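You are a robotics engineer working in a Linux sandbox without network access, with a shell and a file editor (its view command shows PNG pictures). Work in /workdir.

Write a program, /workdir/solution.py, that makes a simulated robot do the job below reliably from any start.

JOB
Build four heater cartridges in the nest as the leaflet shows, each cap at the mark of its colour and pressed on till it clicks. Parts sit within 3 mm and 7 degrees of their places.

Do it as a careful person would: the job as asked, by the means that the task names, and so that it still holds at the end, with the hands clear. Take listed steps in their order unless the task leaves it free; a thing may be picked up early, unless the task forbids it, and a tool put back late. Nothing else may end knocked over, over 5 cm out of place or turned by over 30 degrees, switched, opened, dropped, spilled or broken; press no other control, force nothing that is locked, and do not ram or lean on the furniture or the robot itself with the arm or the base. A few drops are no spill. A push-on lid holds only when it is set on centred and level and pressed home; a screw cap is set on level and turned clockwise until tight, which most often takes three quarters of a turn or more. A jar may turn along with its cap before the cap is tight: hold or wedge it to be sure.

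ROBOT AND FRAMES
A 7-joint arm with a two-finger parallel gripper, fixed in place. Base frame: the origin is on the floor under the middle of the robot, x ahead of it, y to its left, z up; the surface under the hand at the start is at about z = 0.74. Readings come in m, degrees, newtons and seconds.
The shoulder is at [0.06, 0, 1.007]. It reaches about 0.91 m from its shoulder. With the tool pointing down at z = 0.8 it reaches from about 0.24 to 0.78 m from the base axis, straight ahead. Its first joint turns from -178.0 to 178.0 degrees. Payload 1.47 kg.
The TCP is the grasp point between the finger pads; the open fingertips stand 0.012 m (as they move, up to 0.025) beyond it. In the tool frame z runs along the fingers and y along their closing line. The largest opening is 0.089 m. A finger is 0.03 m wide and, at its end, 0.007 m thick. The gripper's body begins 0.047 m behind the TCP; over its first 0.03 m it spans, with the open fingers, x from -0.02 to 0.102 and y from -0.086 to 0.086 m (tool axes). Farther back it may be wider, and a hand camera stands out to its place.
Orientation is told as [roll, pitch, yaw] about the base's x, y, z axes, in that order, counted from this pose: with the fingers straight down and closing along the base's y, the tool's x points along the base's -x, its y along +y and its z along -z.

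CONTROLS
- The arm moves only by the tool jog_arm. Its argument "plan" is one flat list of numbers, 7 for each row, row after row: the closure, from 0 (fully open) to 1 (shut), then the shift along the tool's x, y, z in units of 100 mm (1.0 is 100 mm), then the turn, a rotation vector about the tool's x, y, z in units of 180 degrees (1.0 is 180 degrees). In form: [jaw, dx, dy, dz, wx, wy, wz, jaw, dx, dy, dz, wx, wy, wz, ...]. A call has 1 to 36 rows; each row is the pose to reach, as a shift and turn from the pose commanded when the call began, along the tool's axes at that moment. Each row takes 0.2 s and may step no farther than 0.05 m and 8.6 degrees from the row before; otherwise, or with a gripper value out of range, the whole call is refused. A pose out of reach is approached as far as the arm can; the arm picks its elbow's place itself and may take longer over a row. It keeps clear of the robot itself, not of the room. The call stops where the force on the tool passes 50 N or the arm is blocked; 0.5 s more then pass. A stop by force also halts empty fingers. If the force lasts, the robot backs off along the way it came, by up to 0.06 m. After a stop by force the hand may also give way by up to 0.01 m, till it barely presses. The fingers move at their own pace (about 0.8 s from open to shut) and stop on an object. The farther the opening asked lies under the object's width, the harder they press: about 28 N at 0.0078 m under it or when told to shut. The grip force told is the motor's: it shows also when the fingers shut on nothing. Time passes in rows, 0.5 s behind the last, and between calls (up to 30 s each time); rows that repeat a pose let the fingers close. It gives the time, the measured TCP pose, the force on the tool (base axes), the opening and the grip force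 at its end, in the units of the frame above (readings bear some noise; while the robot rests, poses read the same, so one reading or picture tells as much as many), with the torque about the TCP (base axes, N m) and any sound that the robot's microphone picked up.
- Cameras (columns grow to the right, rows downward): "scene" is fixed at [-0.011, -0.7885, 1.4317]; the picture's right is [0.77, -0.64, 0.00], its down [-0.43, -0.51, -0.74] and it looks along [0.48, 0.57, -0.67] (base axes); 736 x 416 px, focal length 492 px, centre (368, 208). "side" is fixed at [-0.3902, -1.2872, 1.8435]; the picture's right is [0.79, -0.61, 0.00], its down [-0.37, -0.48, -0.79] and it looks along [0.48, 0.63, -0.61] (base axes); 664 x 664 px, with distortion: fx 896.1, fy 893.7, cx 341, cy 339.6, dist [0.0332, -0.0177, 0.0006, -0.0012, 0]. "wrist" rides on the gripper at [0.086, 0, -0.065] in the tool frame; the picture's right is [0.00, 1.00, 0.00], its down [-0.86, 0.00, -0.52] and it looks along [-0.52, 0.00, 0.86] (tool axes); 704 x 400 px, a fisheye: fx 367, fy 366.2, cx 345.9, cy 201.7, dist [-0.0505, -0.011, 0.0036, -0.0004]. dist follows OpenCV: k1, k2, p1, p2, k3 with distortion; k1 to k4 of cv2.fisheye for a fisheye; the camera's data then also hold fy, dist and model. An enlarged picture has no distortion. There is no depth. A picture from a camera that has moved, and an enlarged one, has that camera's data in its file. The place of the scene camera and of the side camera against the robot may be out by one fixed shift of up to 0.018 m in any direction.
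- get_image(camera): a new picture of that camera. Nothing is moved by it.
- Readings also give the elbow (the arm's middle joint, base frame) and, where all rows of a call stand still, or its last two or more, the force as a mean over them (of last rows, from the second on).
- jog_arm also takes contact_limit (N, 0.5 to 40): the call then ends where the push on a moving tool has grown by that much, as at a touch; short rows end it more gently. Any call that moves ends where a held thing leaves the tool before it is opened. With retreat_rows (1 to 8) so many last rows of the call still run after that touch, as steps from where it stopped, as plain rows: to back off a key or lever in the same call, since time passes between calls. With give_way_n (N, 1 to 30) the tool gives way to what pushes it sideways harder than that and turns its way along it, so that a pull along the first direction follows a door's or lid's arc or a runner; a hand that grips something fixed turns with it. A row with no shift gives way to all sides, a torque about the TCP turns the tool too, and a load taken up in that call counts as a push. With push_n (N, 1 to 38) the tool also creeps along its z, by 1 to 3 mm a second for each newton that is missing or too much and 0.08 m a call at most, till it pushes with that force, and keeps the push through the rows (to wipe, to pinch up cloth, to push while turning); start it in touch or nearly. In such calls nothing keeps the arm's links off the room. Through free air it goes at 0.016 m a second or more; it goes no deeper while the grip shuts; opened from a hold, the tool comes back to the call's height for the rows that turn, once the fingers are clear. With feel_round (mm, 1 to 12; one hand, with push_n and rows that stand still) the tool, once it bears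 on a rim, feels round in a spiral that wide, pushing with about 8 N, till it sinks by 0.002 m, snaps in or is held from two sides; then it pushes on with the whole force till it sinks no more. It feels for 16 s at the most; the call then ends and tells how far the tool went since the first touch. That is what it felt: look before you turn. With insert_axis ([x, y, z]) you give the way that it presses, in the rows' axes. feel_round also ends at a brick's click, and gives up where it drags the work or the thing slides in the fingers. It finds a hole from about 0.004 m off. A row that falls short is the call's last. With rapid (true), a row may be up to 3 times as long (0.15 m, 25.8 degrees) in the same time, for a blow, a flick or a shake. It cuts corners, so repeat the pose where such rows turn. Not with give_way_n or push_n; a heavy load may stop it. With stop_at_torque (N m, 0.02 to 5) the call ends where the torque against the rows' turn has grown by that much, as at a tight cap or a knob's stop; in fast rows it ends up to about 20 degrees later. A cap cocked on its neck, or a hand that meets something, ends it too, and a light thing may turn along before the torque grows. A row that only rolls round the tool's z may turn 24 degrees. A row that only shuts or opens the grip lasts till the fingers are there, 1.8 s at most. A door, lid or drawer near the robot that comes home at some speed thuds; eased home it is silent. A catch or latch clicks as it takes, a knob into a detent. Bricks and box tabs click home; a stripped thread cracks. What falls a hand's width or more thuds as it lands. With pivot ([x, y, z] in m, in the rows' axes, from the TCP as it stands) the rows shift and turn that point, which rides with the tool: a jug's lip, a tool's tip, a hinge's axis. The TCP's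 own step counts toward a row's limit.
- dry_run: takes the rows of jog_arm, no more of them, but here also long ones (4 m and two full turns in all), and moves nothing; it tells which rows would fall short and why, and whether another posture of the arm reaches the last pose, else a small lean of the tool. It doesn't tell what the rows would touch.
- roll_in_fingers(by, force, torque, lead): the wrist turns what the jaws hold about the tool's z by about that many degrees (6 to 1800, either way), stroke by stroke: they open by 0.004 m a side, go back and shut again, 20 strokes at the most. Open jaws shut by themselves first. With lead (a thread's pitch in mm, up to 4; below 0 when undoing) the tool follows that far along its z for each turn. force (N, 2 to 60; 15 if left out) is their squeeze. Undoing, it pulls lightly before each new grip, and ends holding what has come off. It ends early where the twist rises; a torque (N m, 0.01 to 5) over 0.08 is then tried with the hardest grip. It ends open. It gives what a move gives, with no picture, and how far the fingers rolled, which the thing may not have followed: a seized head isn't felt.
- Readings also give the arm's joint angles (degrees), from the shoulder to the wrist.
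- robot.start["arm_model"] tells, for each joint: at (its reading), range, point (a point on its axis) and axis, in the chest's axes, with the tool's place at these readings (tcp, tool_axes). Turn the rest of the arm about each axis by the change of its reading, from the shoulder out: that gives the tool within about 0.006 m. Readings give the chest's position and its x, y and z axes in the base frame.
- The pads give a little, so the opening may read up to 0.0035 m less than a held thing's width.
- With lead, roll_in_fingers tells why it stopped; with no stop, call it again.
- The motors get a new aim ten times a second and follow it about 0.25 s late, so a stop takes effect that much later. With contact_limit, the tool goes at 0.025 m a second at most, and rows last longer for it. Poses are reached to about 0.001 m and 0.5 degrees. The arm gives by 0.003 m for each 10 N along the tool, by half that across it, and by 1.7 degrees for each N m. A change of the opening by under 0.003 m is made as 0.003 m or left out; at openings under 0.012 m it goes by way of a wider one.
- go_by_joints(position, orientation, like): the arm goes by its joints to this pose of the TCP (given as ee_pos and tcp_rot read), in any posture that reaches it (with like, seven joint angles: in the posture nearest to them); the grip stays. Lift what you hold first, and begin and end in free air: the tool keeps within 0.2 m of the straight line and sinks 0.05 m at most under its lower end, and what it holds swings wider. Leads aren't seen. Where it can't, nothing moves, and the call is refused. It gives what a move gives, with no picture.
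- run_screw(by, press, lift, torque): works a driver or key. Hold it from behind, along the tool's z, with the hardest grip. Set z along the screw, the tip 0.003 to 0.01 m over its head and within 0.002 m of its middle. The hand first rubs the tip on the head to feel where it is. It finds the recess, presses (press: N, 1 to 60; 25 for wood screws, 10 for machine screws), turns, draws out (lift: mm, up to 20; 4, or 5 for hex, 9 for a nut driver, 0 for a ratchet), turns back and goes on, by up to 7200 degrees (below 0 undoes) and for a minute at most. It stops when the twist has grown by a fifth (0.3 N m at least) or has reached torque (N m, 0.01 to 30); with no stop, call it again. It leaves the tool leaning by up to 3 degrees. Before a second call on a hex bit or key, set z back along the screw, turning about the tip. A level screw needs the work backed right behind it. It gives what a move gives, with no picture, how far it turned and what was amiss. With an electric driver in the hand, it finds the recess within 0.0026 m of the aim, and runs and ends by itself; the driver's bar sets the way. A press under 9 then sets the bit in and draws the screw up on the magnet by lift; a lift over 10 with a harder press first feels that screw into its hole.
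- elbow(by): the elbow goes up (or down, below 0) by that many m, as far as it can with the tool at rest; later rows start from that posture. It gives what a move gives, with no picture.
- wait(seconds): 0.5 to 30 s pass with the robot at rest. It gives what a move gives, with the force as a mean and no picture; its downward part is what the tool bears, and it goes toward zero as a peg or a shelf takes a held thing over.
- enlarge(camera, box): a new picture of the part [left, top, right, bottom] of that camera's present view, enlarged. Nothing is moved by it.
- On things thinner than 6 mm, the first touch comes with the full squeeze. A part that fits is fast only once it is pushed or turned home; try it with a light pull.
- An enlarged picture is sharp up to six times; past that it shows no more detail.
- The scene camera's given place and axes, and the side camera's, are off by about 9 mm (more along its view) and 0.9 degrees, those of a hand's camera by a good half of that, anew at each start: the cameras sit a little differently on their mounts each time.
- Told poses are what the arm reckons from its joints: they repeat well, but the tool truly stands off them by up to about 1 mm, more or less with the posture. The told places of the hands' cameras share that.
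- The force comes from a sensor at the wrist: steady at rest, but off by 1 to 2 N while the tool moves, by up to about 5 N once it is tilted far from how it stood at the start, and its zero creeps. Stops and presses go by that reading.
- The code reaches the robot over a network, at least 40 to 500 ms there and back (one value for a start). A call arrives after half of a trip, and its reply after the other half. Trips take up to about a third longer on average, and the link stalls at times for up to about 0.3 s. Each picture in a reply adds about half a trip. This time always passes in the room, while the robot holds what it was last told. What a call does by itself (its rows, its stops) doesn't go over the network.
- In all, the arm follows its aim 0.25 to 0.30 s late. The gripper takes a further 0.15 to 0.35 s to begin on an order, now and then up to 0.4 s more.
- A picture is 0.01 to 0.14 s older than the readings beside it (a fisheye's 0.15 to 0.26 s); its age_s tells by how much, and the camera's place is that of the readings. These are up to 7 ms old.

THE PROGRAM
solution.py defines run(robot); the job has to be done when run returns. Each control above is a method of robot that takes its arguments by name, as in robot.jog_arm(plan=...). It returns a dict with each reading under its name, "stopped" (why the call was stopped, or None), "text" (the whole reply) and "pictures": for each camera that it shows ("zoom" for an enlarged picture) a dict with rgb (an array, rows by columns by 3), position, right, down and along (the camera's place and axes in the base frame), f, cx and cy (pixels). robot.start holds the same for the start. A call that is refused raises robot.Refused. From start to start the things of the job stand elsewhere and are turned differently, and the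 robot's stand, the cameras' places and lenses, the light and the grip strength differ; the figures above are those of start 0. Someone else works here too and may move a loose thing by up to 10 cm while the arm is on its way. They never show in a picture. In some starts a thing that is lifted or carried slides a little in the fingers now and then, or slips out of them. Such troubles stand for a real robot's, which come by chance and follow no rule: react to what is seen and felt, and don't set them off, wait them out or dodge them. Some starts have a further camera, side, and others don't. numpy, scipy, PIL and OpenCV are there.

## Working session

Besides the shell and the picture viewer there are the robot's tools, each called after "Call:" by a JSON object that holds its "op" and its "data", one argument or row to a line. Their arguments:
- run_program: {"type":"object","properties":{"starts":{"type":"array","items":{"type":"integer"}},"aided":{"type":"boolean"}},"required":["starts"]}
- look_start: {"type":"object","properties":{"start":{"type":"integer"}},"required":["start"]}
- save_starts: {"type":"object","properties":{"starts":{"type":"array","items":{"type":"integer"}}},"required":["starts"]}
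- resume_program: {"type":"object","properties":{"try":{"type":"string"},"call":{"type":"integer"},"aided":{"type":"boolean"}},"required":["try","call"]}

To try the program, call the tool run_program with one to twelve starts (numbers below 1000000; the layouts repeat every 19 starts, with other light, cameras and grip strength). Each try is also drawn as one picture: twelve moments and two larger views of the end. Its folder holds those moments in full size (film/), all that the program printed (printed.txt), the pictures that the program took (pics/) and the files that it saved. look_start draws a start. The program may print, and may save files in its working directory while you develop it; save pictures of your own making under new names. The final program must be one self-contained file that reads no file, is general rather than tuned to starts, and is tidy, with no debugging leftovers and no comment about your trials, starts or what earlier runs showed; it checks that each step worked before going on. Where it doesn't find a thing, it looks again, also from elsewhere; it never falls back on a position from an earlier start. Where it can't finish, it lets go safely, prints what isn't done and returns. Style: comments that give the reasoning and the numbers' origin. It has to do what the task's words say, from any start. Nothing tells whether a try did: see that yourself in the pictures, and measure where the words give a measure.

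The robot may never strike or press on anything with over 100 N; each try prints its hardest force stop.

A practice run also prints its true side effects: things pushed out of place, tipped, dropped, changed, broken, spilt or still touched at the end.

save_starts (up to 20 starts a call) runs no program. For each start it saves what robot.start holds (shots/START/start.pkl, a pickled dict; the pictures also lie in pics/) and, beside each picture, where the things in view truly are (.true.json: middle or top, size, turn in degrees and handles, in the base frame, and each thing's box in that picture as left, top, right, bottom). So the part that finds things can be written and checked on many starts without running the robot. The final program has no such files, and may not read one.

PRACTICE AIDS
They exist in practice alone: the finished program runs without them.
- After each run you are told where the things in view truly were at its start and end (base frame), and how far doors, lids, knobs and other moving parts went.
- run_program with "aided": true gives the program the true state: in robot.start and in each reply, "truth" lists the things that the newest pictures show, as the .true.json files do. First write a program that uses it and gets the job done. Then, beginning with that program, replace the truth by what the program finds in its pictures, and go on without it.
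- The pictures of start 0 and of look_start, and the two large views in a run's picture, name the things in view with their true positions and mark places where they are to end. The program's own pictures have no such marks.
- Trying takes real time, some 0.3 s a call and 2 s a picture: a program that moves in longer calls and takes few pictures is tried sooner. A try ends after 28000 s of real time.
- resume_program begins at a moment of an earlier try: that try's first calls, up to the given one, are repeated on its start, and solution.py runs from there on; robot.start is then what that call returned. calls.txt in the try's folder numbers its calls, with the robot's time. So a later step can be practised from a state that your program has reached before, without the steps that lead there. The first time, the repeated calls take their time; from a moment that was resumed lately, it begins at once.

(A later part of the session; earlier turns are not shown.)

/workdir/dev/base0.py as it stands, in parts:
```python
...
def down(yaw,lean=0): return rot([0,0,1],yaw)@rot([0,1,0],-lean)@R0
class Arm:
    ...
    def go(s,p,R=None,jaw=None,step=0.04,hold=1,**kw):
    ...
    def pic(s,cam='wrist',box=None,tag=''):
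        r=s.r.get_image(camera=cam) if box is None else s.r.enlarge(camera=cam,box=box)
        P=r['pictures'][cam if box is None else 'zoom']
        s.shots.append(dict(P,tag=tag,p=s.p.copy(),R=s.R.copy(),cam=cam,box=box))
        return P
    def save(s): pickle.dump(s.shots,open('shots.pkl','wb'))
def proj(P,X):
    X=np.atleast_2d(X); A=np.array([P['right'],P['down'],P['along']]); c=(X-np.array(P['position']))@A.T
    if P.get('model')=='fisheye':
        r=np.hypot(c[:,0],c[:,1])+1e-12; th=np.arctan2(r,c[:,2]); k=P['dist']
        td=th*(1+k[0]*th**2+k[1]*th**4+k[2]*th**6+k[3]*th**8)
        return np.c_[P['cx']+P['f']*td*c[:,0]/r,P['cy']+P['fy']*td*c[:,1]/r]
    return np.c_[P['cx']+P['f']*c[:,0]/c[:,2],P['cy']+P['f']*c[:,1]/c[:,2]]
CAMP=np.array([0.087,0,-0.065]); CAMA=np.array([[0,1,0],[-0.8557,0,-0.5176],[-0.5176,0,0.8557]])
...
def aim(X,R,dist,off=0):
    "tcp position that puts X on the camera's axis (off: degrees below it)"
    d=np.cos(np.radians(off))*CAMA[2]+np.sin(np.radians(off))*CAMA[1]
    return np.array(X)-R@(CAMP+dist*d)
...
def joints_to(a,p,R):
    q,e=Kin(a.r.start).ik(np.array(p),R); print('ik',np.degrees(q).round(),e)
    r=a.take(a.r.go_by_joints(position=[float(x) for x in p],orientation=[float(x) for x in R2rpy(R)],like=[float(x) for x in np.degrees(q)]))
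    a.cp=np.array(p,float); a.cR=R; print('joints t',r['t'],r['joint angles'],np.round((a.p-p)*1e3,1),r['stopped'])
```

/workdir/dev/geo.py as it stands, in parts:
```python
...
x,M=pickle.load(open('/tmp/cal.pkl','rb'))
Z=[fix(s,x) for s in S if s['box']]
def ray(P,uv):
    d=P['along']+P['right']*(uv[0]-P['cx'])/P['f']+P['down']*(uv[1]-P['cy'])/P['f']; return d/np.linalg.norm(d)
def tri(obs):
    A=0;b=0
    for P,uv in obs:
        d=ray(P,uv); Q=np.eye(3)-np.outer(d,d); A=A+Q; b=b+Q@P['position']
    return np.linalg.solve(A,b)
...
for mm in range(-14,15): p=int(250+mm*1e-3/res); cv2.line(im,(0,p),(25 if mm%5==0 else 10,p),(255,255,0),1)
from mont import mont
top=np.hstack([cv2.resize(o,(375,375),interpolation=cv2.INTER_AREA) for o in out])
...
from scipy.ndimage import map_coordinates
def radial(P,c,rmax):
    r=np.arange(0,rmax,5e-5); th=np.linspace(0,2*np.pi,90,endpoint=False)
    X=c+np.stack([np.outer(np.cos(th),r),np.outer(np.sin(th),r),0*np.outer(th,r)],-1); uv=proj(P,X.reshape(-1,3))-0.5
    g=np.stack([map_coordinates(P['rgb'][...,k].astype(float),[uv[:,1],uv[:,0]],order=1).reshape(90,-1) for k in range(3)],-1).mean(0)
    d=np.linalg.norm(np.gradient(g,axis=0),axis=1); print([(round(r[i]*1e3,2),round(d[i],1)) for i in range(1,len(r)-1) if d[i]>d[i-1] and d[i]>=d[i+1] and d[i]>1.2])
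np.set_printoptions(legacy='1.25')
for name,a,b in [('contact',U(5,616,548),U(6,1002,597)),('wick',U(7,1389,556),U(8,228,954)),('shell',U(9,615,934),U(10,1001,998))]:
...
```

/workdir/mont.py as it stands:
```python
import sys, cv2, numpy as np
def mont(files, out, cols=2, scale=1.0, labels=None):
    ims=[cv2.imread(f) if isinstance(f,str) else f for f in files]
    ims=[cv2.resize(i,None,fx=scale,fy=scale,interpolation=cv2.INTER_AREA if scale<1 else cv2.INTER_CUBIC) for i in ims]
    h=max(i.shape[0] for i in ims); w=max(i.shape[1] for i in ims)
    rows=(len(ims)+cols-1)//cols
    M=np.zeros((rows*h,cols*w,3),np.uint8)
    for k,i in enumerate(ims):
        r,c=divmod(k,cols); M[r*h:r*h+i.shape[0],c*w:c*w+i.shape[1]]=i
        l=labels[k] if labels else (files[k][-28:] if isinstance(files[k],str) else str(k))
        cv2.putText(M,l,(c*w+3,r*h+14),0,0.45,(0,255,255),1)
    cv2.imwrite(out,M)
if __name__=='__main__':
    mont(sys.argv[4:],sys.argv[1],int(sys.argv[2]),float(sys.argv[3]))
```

View /tmp/b.png

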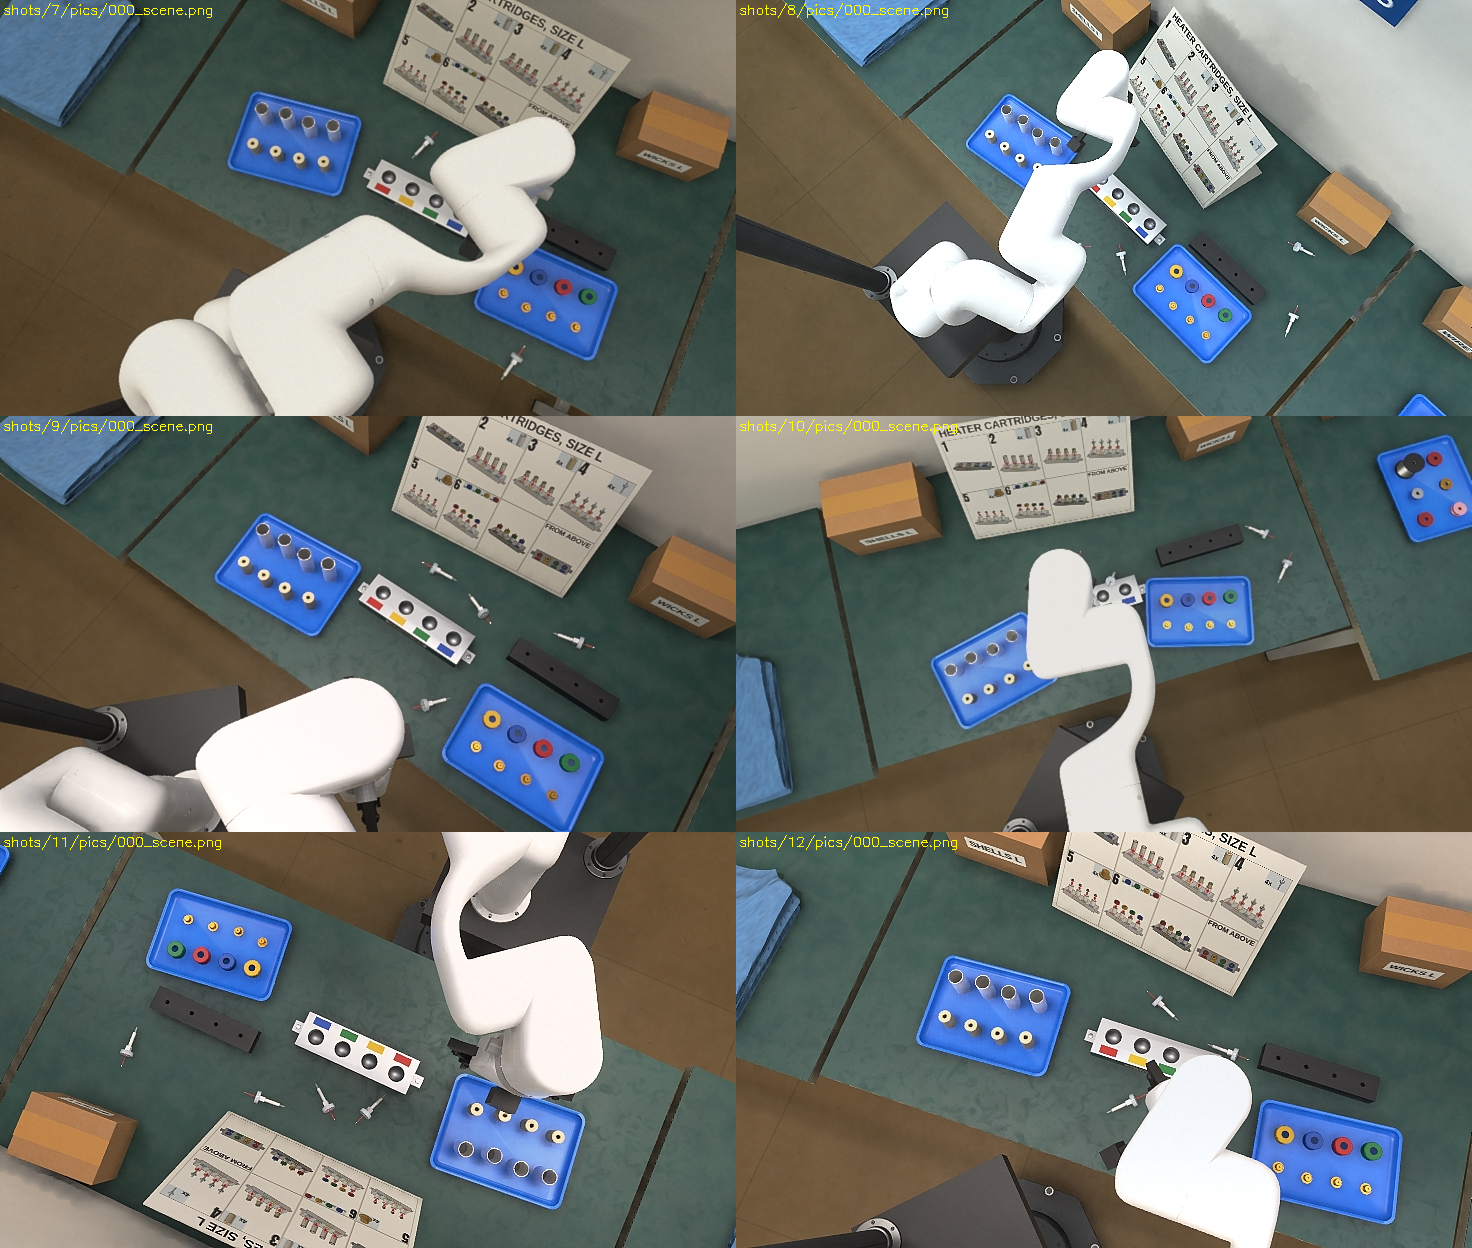

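View /tmp/a.png

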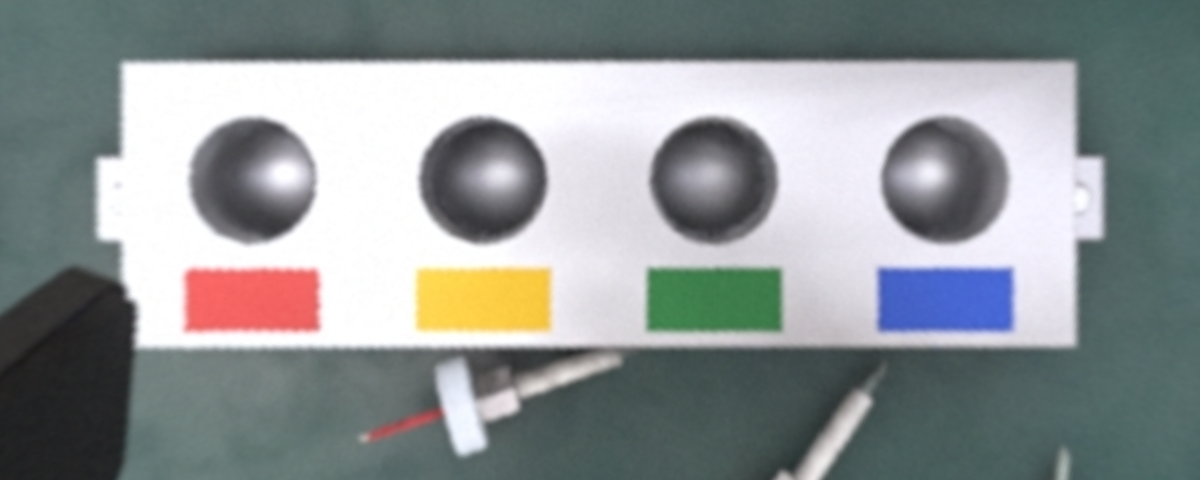

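```bash
cd /workdir; rm -f /tmp/*.png; sed -i 's/^from mont import mont//' dev/geo.py; python3 dev/geo.py
```

```text
contact [ 0.3573 -0.4361  0.7561]
wick [0.3766 0.0709 0.7871]
shell [0.4544 0.0609 0.8052]
bore [ 0.49202444 -0.15176932  0.76910954]
[ 0.41456565 -0.31301915  0.74114516] [ 0.33282079 -0.29671346  0.75932551] 0.0853148433482917 12.3039159139211
contact
[(0.8, 7.1), (1.25, 35.3), (5.45, 27.4), (6.55, 22.6), (9.15, 14.9), (9.7, 14.8), (10.4, 1.3)]
wick
[(2.4, 1.4), (2.65, 1.5), (3.65, 23.4), (3.95, 24.3), (5.2, 6.6), (11.1, 5.2), (12.0, 15.7), (12.35, 14.8)]
shell
[(4.85, 1.3), (5.15, 1.5), (5.35, 1.7), (5.55, 1.4), (5.75, 1.3), (7.0, 3.8), (7.35, 1.5), (7.5, 1.3), (7.7, 1.4), (10.9, 1.9), (11.2, 3.2), (12.25, 3.3), (13.1, 6.5), (13.55, 3.5), (13.9, 3.2), (14.1, 8.8), (15.0, 11.1)]
[(1.7, 1.6), (2.3, 1.9), (2.5, 1.7), (2.75, 1.9), (3.05, 1.8), (3.2, 2.0), (3.4, 2.0), (3.75, 1.9), (3.95, 2.0), (4.25, 1.7), (4.45, 1.7), (4.55, 1.7), (4.9, 1.6), (5.2, 1.6), (5.4, 1.4), (5.75, 1.3), (6.1, 1.3), (6.85, 1.2), (14.9, 1.7), (15.2, 1.4), (15.95, 6.9), (16.1, 6.8), (16.25, 7.6), (16.5, 13.1), (16.75, 1.3), (16.95, 1.4), (17.4, 1.5), (17.65, 1.5), (18.25, 1.3), (18.45, 1.4), (18.75, 4.6), (18.9, 3.0), (19.2, 3.2), (19.5, 4.5)]
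[ 0.02991607  0.0001028  -0.00060325]
```

View /tmp/b.png

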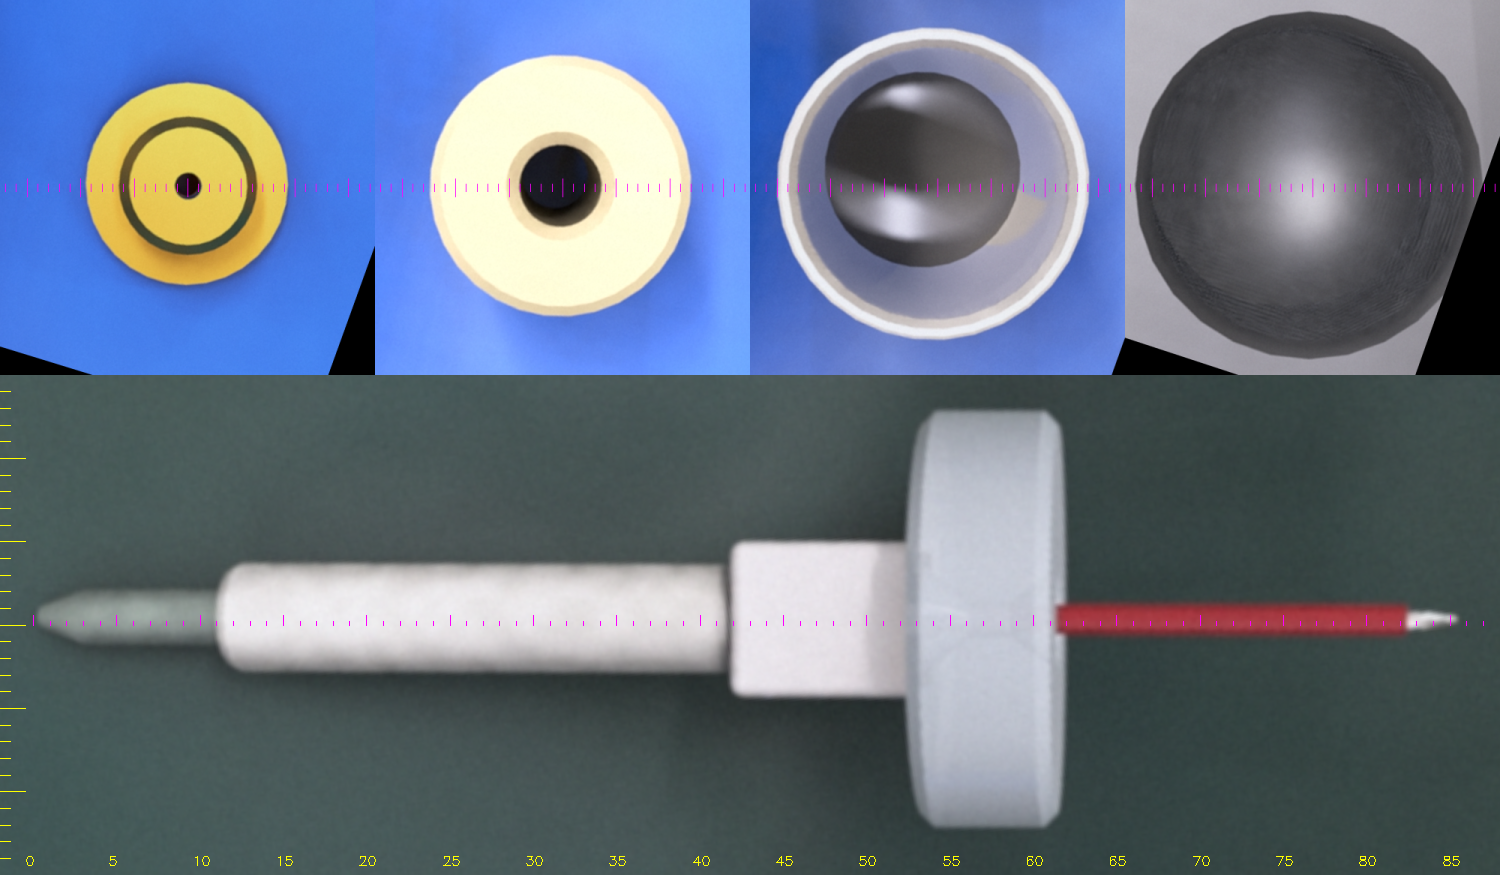

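```bash
cd /workdir
cat > dev/e3.py <<'EOF'
def vert(a,z,**k): return a.go([a.cp[0],a.cp[1],z],**k)
def J(mm): return 1-mm/89.
def show(r): print('   ',r['ee_pos'],r['force'],r['moment'],r['finger_gap'],r['grasp_force'],[l for l in r['text'].split('\n') if l.split(':')[0] not in ('t','ee_pos','tcp_rot','force','moment','finger_gap','grasp_force','joint angles','elbow','chest position','chest axes') and 'joints allow' not in l])
def hand(a,tag,z=0.02,h=0.03): zoom_at(a,a.p+a.R@[0,0,z],h,tag)
def zoom_at(a,X,half,tag=''):
    P=dict(a.r.start['pictures']['wrist']); A=CAMA@Rot.from_rotvec(np.radians([0.7,-0.63,-0.08])).as_matrix().T@a.R.T
    P.update(position=a.p+a.R@(CAMP+[-0.007,-0.003,0.0097]),right=A[0],down=A[1],along=A[2])
    u=proj(P,X)[0]; h=half/np.linalg.norm(np.array(X)-P['position'])*P['f']; u[1]=np.clip(u[1],h,400-h)
    return a.pic(box=[float(u[0]-h),float(u[1]-h),float(u[0]+h),float(u[1]+h)],tag=tag)
def run(robot):
    a=Arm(robot); R=down(180)
    joints_to(a,[0.40,-0.04,0.90],R)
    for w in (70,45,29,13,3):
        vert(a,0.775,jaw=J(w),hold=3); show(vert(a,0.745,contact_limit=3))
    vert(a,0.88)
    B=np.array([0.4921+0.0009,-0.1518+0.0004])
    for name,xy,top,w,zend in (('shell',(0.4553,0.0613),0.806,29,0.80),('wick',(0.3775,0.0713),0.788,24,0.80)):
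        a.go([*xy,0.88],jaw=J(w+14)); vert(a,top+0.04); zoom_at(a,[*xy,top],0.03,name)
        vert(a,top+0.007); show(a.go(a.cp,jaw=1,hold=2)); vert(a,0.89); hand(a,name,0.03,0.04)
        a.go([*B,0.89]); hand(a,name,0.04,0.045); show(vert(a,zend,contact_limit=5)); show(a.go(a.cp,jaw=J(w+10),hold=2)); vert(a,0.88); zoom_at(a,[*B,0.81],0.03,name)
    # unit
    tip=np.array([0.4146+0.0009,-0.3130+.0004,0.7411]); wr=np.array([0.3328+.0009,-0.2967+.0004,0.7593]); u=(wr-tip)/np.linalg.norm(wr-tip); D=tip+0.0573*u
    yaw=np.degrees(np.arctan2(-u[1],-u[0])); Rg=down(yaw,12)
    joints_to(a,[D[0],D[1],0.9],Rg)
    off=np.array([-0.003,0,0.0155]); g=D-Rg@off
    a.go(g+[0,0,0.04],jaw=J(40)); zoom_at(a,D,0.05,'unit'); show(a.go(g,contact_limit=4)); show(a.go(a.cp,jaw=1,hold=2)); vert(a,0.90); hand(a,'unit',0.016,0.035)
    ut=Rg.T@u; beta=np.degrees(np.arccos(-ut[2])); print('beta',beta,ut)
    Ri=down(180,-beta); print(Ri@ut)
    p=np.array([*B,0.885])-Ri@off
    joints_to(a,p+[-0.06,0,0.04],Ri); hand(a,'unit',0.016,0.03); a.pic('scene'); a.pic('side')
    a.go(p); hand(a,'unit',0.016,0.03)
    show(vert(a,p[2]-0.07,contact_limit=4)); hand(a,'unit',0.016,0.03); a.pic('scene',[300,130,420,230])
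    show(a.go(a.cp,jaw=J(33),hold=2)); hand(a,'unit',0.016,0.03); a.go(a.cp+[-0.03,0,0.04]); a.go([B[0],B[1],0.89],R); zoom_at(a,[*B,0.82],0.025,'unit')
    a.go([B[0],B[1],0.89],down(100)); zoom_at(a,[*B,0.82],0.025,'unit')
    a.save()
EOF
sed -i "s/^        print('go t'.*/        print('go',r['t'],np.round((s.p-p)*1e3,1),r['stopped'] or '')/" dev/base0.py
cat dev/base0.py dev/e3.py > solution.py
```

```text
(no output)
```

Call:
{"op": "run_program", "data": {
  "starts": [0]
}}

```text
start 0: the program crashed; ended at 72 s after 46 calls; force stops 0; side effects: car unit1 is still touched; picture: runs/007_start0/film.png
truly, at the start (base frame, m): large shell middle [0.473, 0.223, 0.775], turned -97.0 degrees; large wick middle [0.397, 0.232, 0.766], turned -97.0 degrees; large unit middle [0.435, -0.156, 0.75], turned -172.0 degrees; brass contact middle [0.359, -0.436, 0.75], turned -90.0 degrees; large shell middle [0.47, 0.169, 0.775], turned -97.0 degrees; large wick middle [0.387, 0.179, 0.766], turned -97.0 degrees; large unit middle [0.375, -0.304, 0.75], turned -101.0 degrees; brass contact middle [0.351, -0.49, 0.75], turned -90.0 degrees; large shell middle [0.456, 0.116, 0.775], turned -97.0 degrees; large wick middle [0.378, 0.126, 0.766], turned -97.0 degrees; large unit middle [0.408, -0.235, 0.75], turned 43.0 degrees; brass contact middle [0.355, -0.544, 0.75], turned -90.0 degrees; large shell middle [0.455, 0.062, 0.775], turned -97.0 degrees; large wick middle [0.378, 0.072, 0.766], turned -97.0 degrees; large unit middle [0.561, -0.306, 0.75], turned 179.0 degrees; brass contact middle [0.356, -0.598, 0.75], turned -90.0 degrees
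truly, at the end (base frame, m): large shell middle [0.473, 0.223, 0.775], turned -97.0 degrees; large wick middle [0.397, 0.232, 0.766], turned -97.0 degrees; large unit middle [0.435, -0.156, 0.75], turned -172.0 degrees; brass contact middle [0.359, -0.436, 0.75], turned -90.0 degrees; large shell middle [0.47, 0.169, 0.775], turned -97.0 degrees; large wick middle [0.387, 0.179, 0.766], turned -97.0 degrees; large unit middle [0.374, -0.305, 0.882], turned -101.0 degrees; brass contact middle [0.351, -0.49, 0.75], turned -90.0 degrees; large shell middle [0.456, 0.116, 0.775], turned -97.0 degrees; large wick middle [0.378, 0.126, 0.766], turned -97.0 degrees; large unit middle [0.408, -0.235, 0.75], turned 43.0 degrees; brass contact middle [0.355, -0.544, 0.75], turned -90.0 degrees; large shell middle [0.493, -0.151, 0.777], turned -98.0 degrees; large wick middle [0.493, -0.152, 0.77], turned -91.0 degrees; large unit middle [0.561, -0.306, 0.75], turned 179.0 degrees; brass contact middle [0.356, -0.598, 0.75], turned -90.0 degrees
.03]']
go 39.7 [-0.9  0.3  0. ] 
go 42.5 [-1.4  0.3 -0.4] 
go 43.9 [-1.7  0.1 -0.2] 
go 45.4 [-1.4  0.  -1.1] 
go 47.3 [-1.2  0.  -0.2] 
    [0.3763, 0.0713, 0.7948] [-0.2, 0.0, 1.5] [-0.02, -0.05, 0.0] 0.0152 27.6 ['mean force: [-0.21, 0.14, 1.08]']
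go 48.9 [-1.3 -0.1 -0.3] 
go 51.6 [-0.3 -0.4  0.1] 
go 55.3 [-0.4 -0.2 33. ] stopped in row 3: the force on the tool changed by as much as was asked; the commanded pose now lies on the row's line, as far along as the tool got
    [0.4926, -0.1516, 0.833] [-0.4, 0.0, 0.7] [-0.04, -0.01, -0.01] 0.0152 28.1 ["stopped in row 3: the force on the tool changed by as much as was asked; the commanded pose now lies on the row's line, as far along as the tool got"]
go 57.3 [-0.1  0.   0. ] 
    [0.4925, -0.1516, 0.833] [-0.2, 0.1, -0.4] [-0.01, -0.03, 0.0] 0.0346 0.0 ['mean force: [-0.15, 0.03, -0.16]']
go 58.6 [0.  0.3 0.1] 
ik [-48.  -9.  -0. 142.  11.  38. 135.] 7.8639012061007645e-16
joints t 63.0 [-46.8, -9.2, -0.9, 141.7, 11.3, 38.2, 135.5] [-0.3 -0.6  0.1] None
go 64.6 [-0.5 -0.1 -0.4] 
go 67.5 [ 0.  -0.   0.1] 
    [0.3546, -0.3005, 0.768] [-0.1, 0.0, -0.1] [-0.01, -0.02, 0.0] 0.0403 0.0 []
go 69.3 [-0.1 -0.   0.2] 
    [0.3545, -0.3005, 0.7681] [-0.4, 0.0, 0.1] [0.0, -0.05, 0.0] 0.0247 27.9 ['mean force: [-0.33, 0.01, 0.07]']
go 71.1 [-0.7 -0.3  0.5] 
beta 65.6907747619931 [ 9.11337007e-01  4.51984825e-18 -4.11661099e-01]
[ 1.05396475e-16 -4.51984825e-18  1.00000000e+00]
ik [ -33.  -30.   -0.  167.  120.   35. -140.] 3.0068322490570686e-16
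Traceback (most recent call last):
  File "solution.py", line 110, in run
    joints_to(a,p+[-0.06,0,0.04],Ri); hand(a,'unit',0.016,0.03); a.pic('scene'); a.pic('side')
    ~~~~~~~~~^^^^^^^^^^^^^^^^^^^^^^^
  File "solution.py", line 79, in joints_to
    r=a.take(a.r.go_by_joints(position=[float(x) for x in p],orientation=[float(x) for x in R2rpy(R)],like=[float(x) for x in np.degrees(q)]))
             ~~~~~~~~~~~~~~~~^^^^^^^^^^^^^^^^^^^^^^^^^^^^^^^^^^^^^^^^^^^^^^^^^^^^^^^^^^^^^^^^^^^^^^^^^^^^^^^^^^^^^^^^^^^^^^^^^^^^^^^^^^^^^^^^
Refused: it found no way there; nothing moved
```

```bash
cd /workdir; head -44 runs/007_start0/printed.txt | cut -c1-150 | grep -v '^go [0-9.]* \[[^]]*\] $'; cat > sh.py <<'EOF'
import pickle,sys,os
from mont import mont
S=pickle.load(open(sys.argv[1]+'/shots.pkl','rb'))
idx=eval(sys.argv[2]) if len(sys.argv)>2 else range(len(S))
z=[S[i] for i in idx]
mont([s['rgb'][...,::-1].copy() for s in z],'/tmp/a.png',int(sys.argv[3]) if len(sys.argv)>3 else 4,float(sys.argv[4]) if len(sys.argv)>4 else 0.5,[f"{i} {s['tag']}" for i,s in zip(idx,z)])
EOF
python3 sh.py runs/007_start0 'range(10)' 5 0.43
```

```text
ik [ -7. -20.   0. 148.  -0.  51.  -7.] 4.507753312670494e-16
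joints t 3.5 [-5.9, -19.6, -0.9, 148.3, -0.2, 51.4, -6.6] [ 0.1 -0.3  0.1] None
go 7.4 [ 0.6 -0.1 13.6] stopped in row 1: the force on the tool changed by as much as was asked; the commanded pose now lies on the row's line, as far
    [0.4006, -0.0401, 0.7586] [-0.5, 0.5, 1.1] [-0.06, -0.08, 0.0] 0.0699 0.4 ["stopped in row 1: the force on the tool changed by as much as was aske
go 10.6 [-0.4 -0.1 18.5] stopped in row 1: the force on the tool changed by as much as was asked; the commanded pose now lies on the row's line, as fa
    [0.4002, -0.0402, 0.7635] [-0.1, 0.4, 0.4] [-0.06, -0.03, 0.0] 0.0448 0.1 ["stopped in row 1: the force on the tool changed by as much as was aske
go 13.7 [ 0.1  0.2 19.9] stopped in row 1: the force on the tool changed by as much as was asked; the commanded pose now lies on the row's line, as fa
    [0.4003, -0.04, 0.7649] [-0.2, 0.2, 0.5] [-0.04, -0.09, 0.01] 0.0289 0.1 ["stopped in row 1: the force on the tool changed by as much as was asked
go 16.8 [-0.2 -0.2 20. ] stopped in row 1: the force on the tool changed by as much as was asked; the commanded pose now lies on the row's line, as fa
    [0.4001, -0.0402, 0.765] [-0.6, 0.1, 1.4] [-0.01, -0.08, 0.0] 0.0129 0.1 ["stopped in row 1: the force on the tool changed by as much as was asked
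go 20.0 [-0.2 -0.2 19.5] stopped in row 1: the force on the tool changed by as much as was asked; the commanded pose now lies on the row's line, as fa
    [0.3999, -0.0404, 0.7645] [-0.6, 0.2, 0.7] [-0.03, -0.08, -0.01] 0.0019 0.1 ["stopped in row 1: the force on the tool changed by as much as was as
    [0.4557, 0.0618, 0.8126] [-0.2, 0.0, 0.1] [-0.02, -0.03, -0.01] 0.0289 28.0 ['mean force: [-0.28, 0.07, 0.23]']
go 36.6 [ 0.6 -0.1 14.7] stopped in row 3: the force on the tool changed by as much as was asked; the commanded pose now lies on the row's line, as fa
    [0.4936, -0.1515, 0.8147] [-0.4, 0.2, 0.1] [-0.03, -0.04, 0.0] 0.0289 28.0 ["stopped in row 3: the force on the tool changed by as much as was ask
    [0.4938, -0.1515, 0.8148] [-0.4, 0.2, 0.1] [-0.03, -0.06, 0.0] 0.0388 0.0 ['mean force: [-0.39, 0.13, 0.03]']
    [0.3763, 0.0713, 0.7948] [-0.2, 0.0, 1.5] [-0.02, -0.05, 0.0] 0.0152 27.6 ['mean force: [-0.21, 0.14, 1.08]']
go 55.3 [-0.4 -0.2 33. ] stopped in row 3: the force on the tool changed by as much as was asked; the commanded pose now lies on the row's line, as fa
    [0.4926, -0.1516, 0.833] [-0.4, 0.0, 0.7] [-0.04, -0.01, -0.01] 0.0152 28.1 ["stopped in row 3: the force on the tool changed by as much as was as
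    [0.4925, -0.1516, 0.833] [-0.2, 0.1, -0.4] [-0.01, -0.03, 0.0] 0.0346 0.0 ['mean force: [-0.15, 0.03, -0.16]']
ik [-48.  -9.  -0. 142.  11.  38. 135.] 7.8639012061007645e-16
joints t 63.0 [-46.8, -9.2, -0.9, 141.7, 11.3, 38.2, 135.5] [-0.3 -0.6  0.1] NoneTraceback (most recent call last):
  File "/workdir/sh.py", line 3, in <module>
    S=pickle.load(open(sys.argv[1]+'/shots.pkl','rb'))
                  ~~~~^^^^^^^^^^^^^^^^^^^^^^^^^^^^^^^
FileNotFoundError: [Errno 2] No such file or directory: 'runs/007_start0/shots.pkl'
```

View /tmp/a.png

```text
The path /tmp/a.png does not exist. Please provide a valid path.
```

```bash
cd /workdir; python3 mont.py /tmp/a.png 5 0.43 runs/007_start0/pics/*zoom.png
```

```text
(no output)
```

View /tmp/a.png

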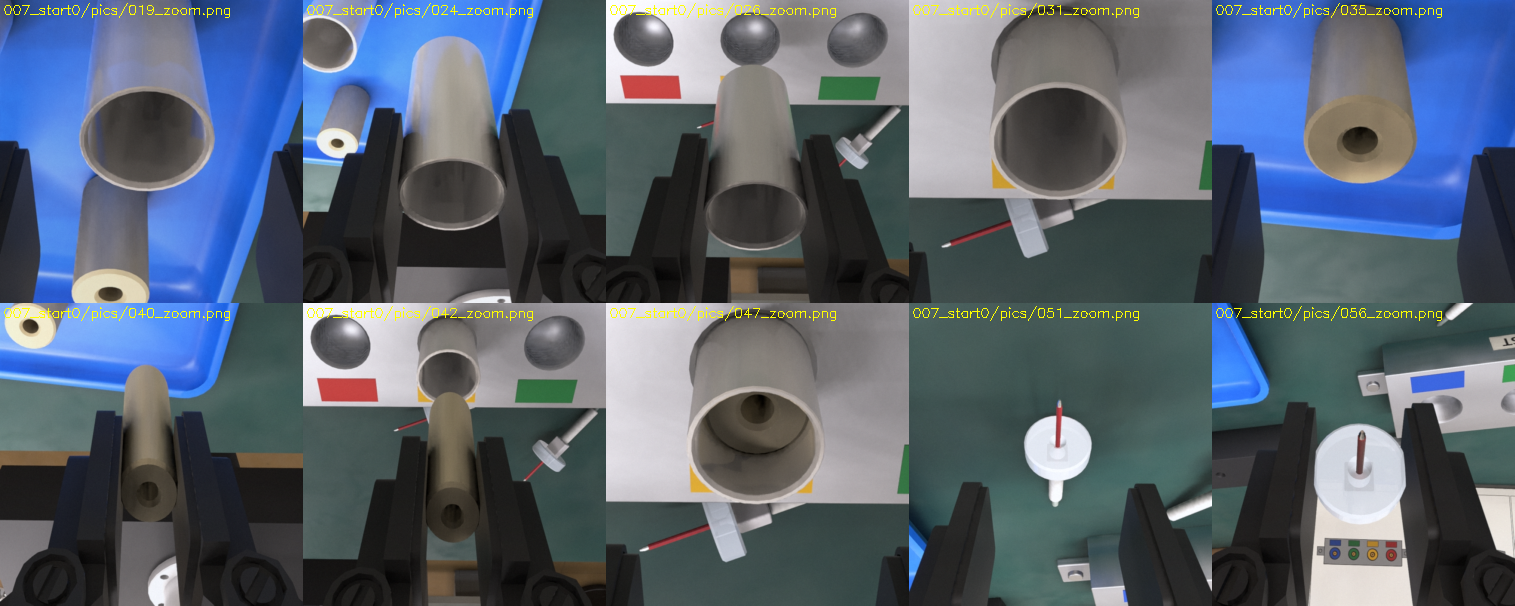

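```bash
cd /workdir
tail -4 runs/007_start0/calls.txt
python3 - <<'EOF'
s=open('dev/e3.py').read().split('def run')[0]
s+='''
def run(robot):
    st=pickle.load(open('/workdir/shots/0/start.pkl','rb')); print(robot.start.keys())
    r=robot.wait(seconds=0.5); robot.start=dict(st,**{k:r[k] for k in ('ee_pos','tcp_rot','force','finger_gap')})
    a=Arm(robot); a.jaw=1; R=down(180)
    try: go(a,R)
    finally: a.save()
def go(a,R):
    B=np.array([0.4921+0.0009,-0.1518+0.0004]); off=np.array([-0.003,0,0.0155]); beta=65.7
    Ri=down(225,-beta)
    p=np.array([*B,0.885])-Ri@off
    a.go([0.44,-0.2,0.93],down(100)); a.go([0.44,-0.2,0.93],down(225)); r=a.go(p+[-0.05,-0.03,0.02],Ri); print(r['joint angles']); hand(a,'unit',0.016,0.03); a.pic('scene'); a.pic('side')
    a.go(p); hand(a,'unit',0.016,0.03)
    show(vert(a,p[2]-0.07,contact_limit=4)); hand(a,'unit',0.016,0.03); a.pic('scene',[300,130,420,230])
    show(a.go(a.cp,jaw=J(33),hold=2)); hand(a,'unit',0.016,0.03); a.go(a.cp+[-0.02,-0.02,0.04]); a.go([B[0],B[1],0.89],R); zoom_at(a,[*B,0.82],0.025,'unit')
    a.go([B[0],B[1],0.89],down(100)); zoom_at(a,[*B,0.82],0.025,'unit')
    C=[0.3582,-0.4357]
    a.go([*C,0.88],down(140)); vert(a,0.80,jaw=J(26)); zoom_at(a,[*C,0.752],0.02,'contact'); vert(a,0.7735); show(a.go(a.cp,jaw=1,hold=2)); vert(a,0.885); hand(a,'contact',0.024,0.018)
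    a.go([*B,0.885],R); hand(a,'contact',0.035,0.025); vert(a,0.868); hand(a,'contact',0.035,0.025)
    show(vert(a,0.835,contact_limit=3)); hand(a,'contact',0.03,0.025); a.pic('scene',[330,150,390,200])
    show(a.go(a.cp,jaw=J(24),hold=2)); vert(a,0.89); zoom_at(a,[*B,0.82],0.025,'done')
    R=down(160,-15); a.go(aim([0.43,-0.44,0.75],R,0.2,-12),R); zoom_at(a,[0.435,-0.44,0.76],0.035,'cap')
    R=down(160,15); a.go(aim([0.43,-0.44,0.75],R,0.2,0),R); zoom_at(a,[0.435,-0.44,0.76],0.035,'cap')
'''
open('dev/e4.py','w').write(s)
EOF
cat dev/base0.py dev/e4.py > solution.py
```

```text
42 67.5 s jog_arm
43 69.3 s jog_arm
44 71.1 s jog_arm
45 71.3 s enlarge
```

Call:
{"op": "resume_program", "data": {
  "try": "007_start0",
  "call": 45
}}

```text
start 0: the program ran to its end; ended at 126 s after 40 calls; force stops 0; side effects: none; picture: runs/008_start0/film.png
truly, at the start (base frame, m): large shell middle [0.473, 0.223, 0.775], turned -97.0 degrees; large wick middle [0.397, 0.232, 0.766], turned -97.0 degrees; large unit middle [0.435, -0.156, 0.75], turned -172.0 degrees; brass contact middle [0.359, -0.436, 0.75], turned -90.0 degrees; large shell middle [0.47, 0.169, 0.775], turned -97.0 degrees; large wick middle [0.387, 0.179, 0.766], turned -97.0 degrees; large unit middle [0.375, -0.304, 0.75], turned -101.0 degrees; brass contact middle [0.351, -0.49, 0.75], turned -90.0 degrees; large shell middle [0.456, 0.116, 0.775], turned -97.0 degrees; large wick middle [0.378, 0.126, 0.766], turned -97.0 degrees; large unit middle [0.408, -0.235, 0.75], turned 43.0 degrees; brass contact middle [0.355, -0.544, 0.75], turned -90.0 degrees; large shell middle [0.455, 0.062, 0.775], turned -97.0 degrees; large wick middle [0.378, 0.072, 0.766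], turned -97.0 degrees; large unit middle [0.561, -0.306, 0.75], turned 179.0 degrees; brass contact middle [0.356, -0.598, 0.75], turned -90.0 degrees
truly, at the end (base frame, m): large shell middle [0.473, 0.223, 0.775], turned -97.0 degrees; large wick middle [0.397, 0.232, 0.766], turned -97.0 degrees; large unit middle [0.435, -0.156, 0.75], turned -172.0 degrees; brass contact middle [0.493, -0.151, 0.817], turned -50.0 degrees; large shell middle [0.47, 0.169, 0.775], turned -97.0 degrees; large wick middle [0.387, 0.179, 0.766], turned -97.0 degrees; large unit middle [0.493, -0.151, 0.792], turned 138.0 degrees; brass contact middle [0.351, -0.49, 0.75], turned -90.0 degrees; large shell middle [0.456, 0.116, 0.775], turned -97.0 degrees; large wick middle [0.378, 0.126, 0.766], turned -97.0 degrees; large unit middle [0.408, -0.235, 0.75], turned 43.0 degrees; brass contact middle [0.355, -0.544, 0.75], turned -90.0 degrees; large shell middle [0.493, -0.151, 0.777], turned -99.0 degrees; large unit middle [0.561, -0.306, 0.75], turned 179.0 degrees; brass contact middle [0.356, -0.598, 0.75], turned -90.0 degrees; red cap middle [0.422, -0.544, 0.752], turned -90.0 degrees
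dict_keys(['stopped', 'text', 't', 'ee_pos', 'tcp_rot', 'force', 'moment', 'finger_gap', 'grasp_force', 'joint angles', 'elbow', 'chest position', 'chest axes', '2.45 times; it has an f, cx and cy of its own', 'pictures', 'arm_model'])
go 76.4 [ 0.1  0.3 -0.1] 
go 80.5 [ 0.5  0.6 -0.5] 
go 83.5 [ 0.7 -0.1 -0.4] 
[-29.9, 7.9, -27.1, 134.7, 68.2, 80.8, -142.9]
go 86.0 [ 0.1  0.8 -0.7] 
go 89.9 [ 0.2 -0.4  7.9] stopped in row 2: the force on the tool changed by as much as was asked; the commanded pose now lies on the row's line, as far along as the tool got
    [0.4841, -0.1609, 0.832] [-0.9, 0.1, 1.0] [0.03, -0.07, -0.07] 0.0247 28.3 ["stopped in row 2: the force on the tool changed by as much as was asked; the commanded pose now lies on the row's line, as far along as the tool got"]
go 92.4 [-1.  1.  0.] 
    [0.4831, -0.1599, 0.832] [-0.7, -0.1, 0.0] [0.01, -0.05, -0.06] 0.0331 0.0 ['mean force: [-0.71, -0.09, 0.09]']
go 94.1 [-0.8  0.8  0. ] 
go 97.0 [-0.4  1.1  0.1] 
go 100.3 [-0.5  0.8  0.1] 
go 103.4 [-0.4  0.5  0.3] 
go 104.7 [0.  0.9 0.2] 
go 106.2 [-0.2  0.7  0.3] 
go 108.1 [-0.4  0.7  0.1] 
    [0.3578, -0.435, 0.7736] [-0.3, 0.0, 0.0] [-0.01, -0.03, 0.0] 0.0129 27.9 ['mean force: [-0.37, 0.09, -0.01]']
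go 109.7 [0.4 0.9 1.2] 
go 112.6 [-0.8  0.8 -0.7] 
go 114.1 [-0.5  0.9 -0.1] 
go 116.7 [-0.3  0.8  5.2] stopped in row 2: the force on the tool changed by as much as was asked; the commanded pose now lies on the row's line, as far along as the tool got
    [0.4927, -0.1506, 0.8402] [-0.2, 0.2, -0.4] [-0.03, -0.04, 0.0] 0.0129 28.1 ["stopped in row 2: the force on the tool changed by as much as was asked; the commanded pose now lies on the row's line, as far along as the tool got"]
go 119.1 [ 0.2 -0.1  0.4] 
    [0.4929, -0.1507, 0.8406] [-0.3, 0.0, -0.1] [0.0, -0.04, 0.0] 0.0239 0.1 ['mean force: [-0.3, 0.08, -0.16]']
go 120.5 [-0.3  0.1  0.2] 
go 123.4 [-0.3 -0.1 -0.6] 
go 125.5 [ 0.3  0.4 -0.1]
```

```bash
cd /workdir; rm /tmp/a.png; python3 sh.py runs/008_start0 '[0,2,3,4,5,6,7,8,9,10,11,12,13,14,15,16,17,18]' 6 0.37
```

```text
Traceback (most recent call last):
  File "/workdir/sh.py", line 5, in <module>
    z=[S[i] for i in idx]
       ~^^^
IndexError: list index out of range
```

View /tmp/a.png

```text
The path /tmp/a.png does not exist. Please provide a valid path.
```

```bash
cd /workdir; python3 sh.py runs/008_start0 'range(18)' 6 0.37
```

```text
(no output)
```

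View /tmp/a.png

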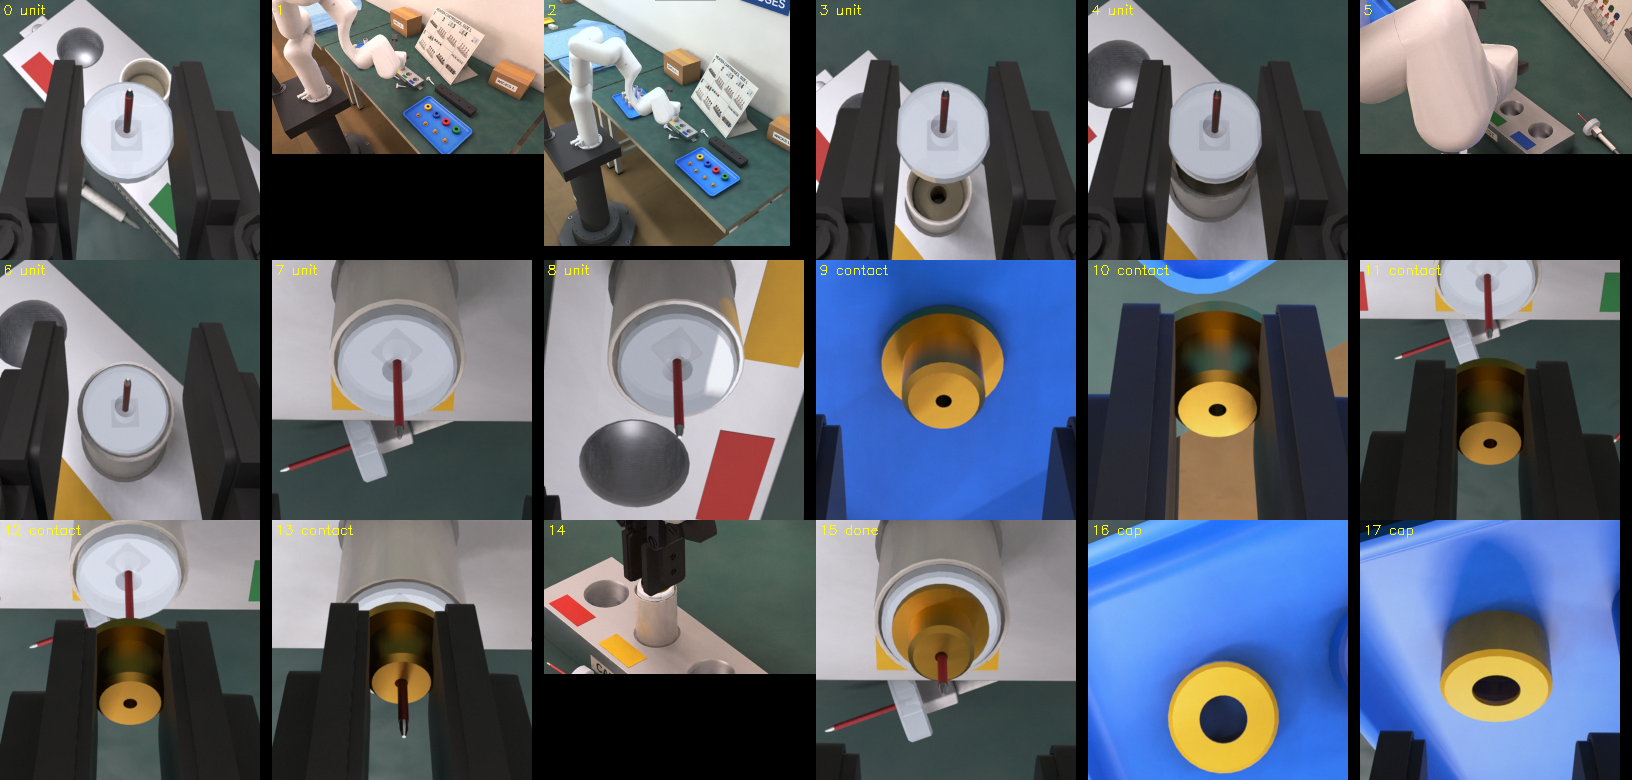

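```bash
cd /workdir; cat > dev/geo2.py <<'EOF'
import sys; sys.argv=['x','runs/008_start0/shots.pkl']
exec(open('dev/geo.py').read().split('def U(')[0].replace("if s['box']",""))
from scipy.ndimage import map_coordinates
np.set_printoptions(legacy='1.25')
def U(k,u,v): return (Z[k],((u-272*(k%6))/0.37,(v-260*(k//6))/0.37))
exec('def radial'+open('dev/geo.py').read().split('def radial')[1].split('np.set_print')[0])
c=tri([U(16,1223.5,717),U(17,1496,690)]); print(c); c[2]=0.760; 
d=ray(*U(16,1223.5,717)); c=Z[16]['position']+d*(0.76-Z[16]['position'][2])/d[2]; print(c); radial(Z[16],c,0.02)
print('wire',tri([U(7,399.5,436),U(8,680,436)]))
EOF
python3 dev/geo2.py; tail -2 runs/008_start0/calls.txt
```

```text
[ 0.41829018 -0.43722935  0.76176519]
[ 0.41816465 -0.4369439   0.76      ]
[(6.55, 9.8), (7.15, 5.3), (7.85, 8.5), (14.75, 3.0), (15.2, 1.4), (16.3, 7.4), (17.25, 9.2), (19.7, 4.0), (19.85, 2.5)]
wire [ 0.49117301 -0.15182484  0.83508515]
84 125.5 s jog_arm
85 125.7 s enlarge
```

```bash
cd /workdir; python3 - <<'EOF'
s=open('dev/e4.py').read().split('def go(a,R)')[0].replace('a.jaw=1','a.jaw=J(24)')
s+='''
def go(a,R):
    B=np.array([0.4921+0.0009,-0.1518+0.0004]); C=[0.4191,-0.4366]
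    a.go([*C,0.88],down(180),jaw=J(46)); vert(a,0.80); zoom_at(a,[*C,0.755],0.025,'cap'); vert(a,0.772); show(a.go(a.cp,jaw=J(32),hold=2));show(a.go(a.cp,jaw=1,hold=2)); vert(a,0.885); hand(a,'cap',0.02,0.025)
    a.go([*B,0.875],R); hand(a,'cap',0.03,0.03)
    show(vert(a,0.82,contact_limit=4)); hand(a,'cap',0.02,0.025); a.pic('scene',[330,150,390,200])
    for k in range(12):
        r=vert(a,a.cp[2]-0.0015); show(r)
        if r['force'][2]>36: break
    hand(a,'cap',0.02,0.025); a.pic('scene',[330,150,390,200])
    show(vert(a,a.p[2])); show(a.go(a.cp,jaw=J(44),hold=2)); vert(a,0.86); zoom_at(a,[*B,0.82],0.025,'done')
    a.go(a.cp,jaw=J(17),hold=2); show(vert(a,0.82,contact_limit=4))
    show(a.go(a.cp,push_n=38,hold=10)); a.pic('scene',[330,150,390,200])
    vert(a,0.88); zoom_at(a,[*B,0.82],0.025,'done')
'''
open('dev/e5.py','w').write(s)
EOF
cat dev/base0.py dev/e5.py > solution.py
```

```text
(no output)
```

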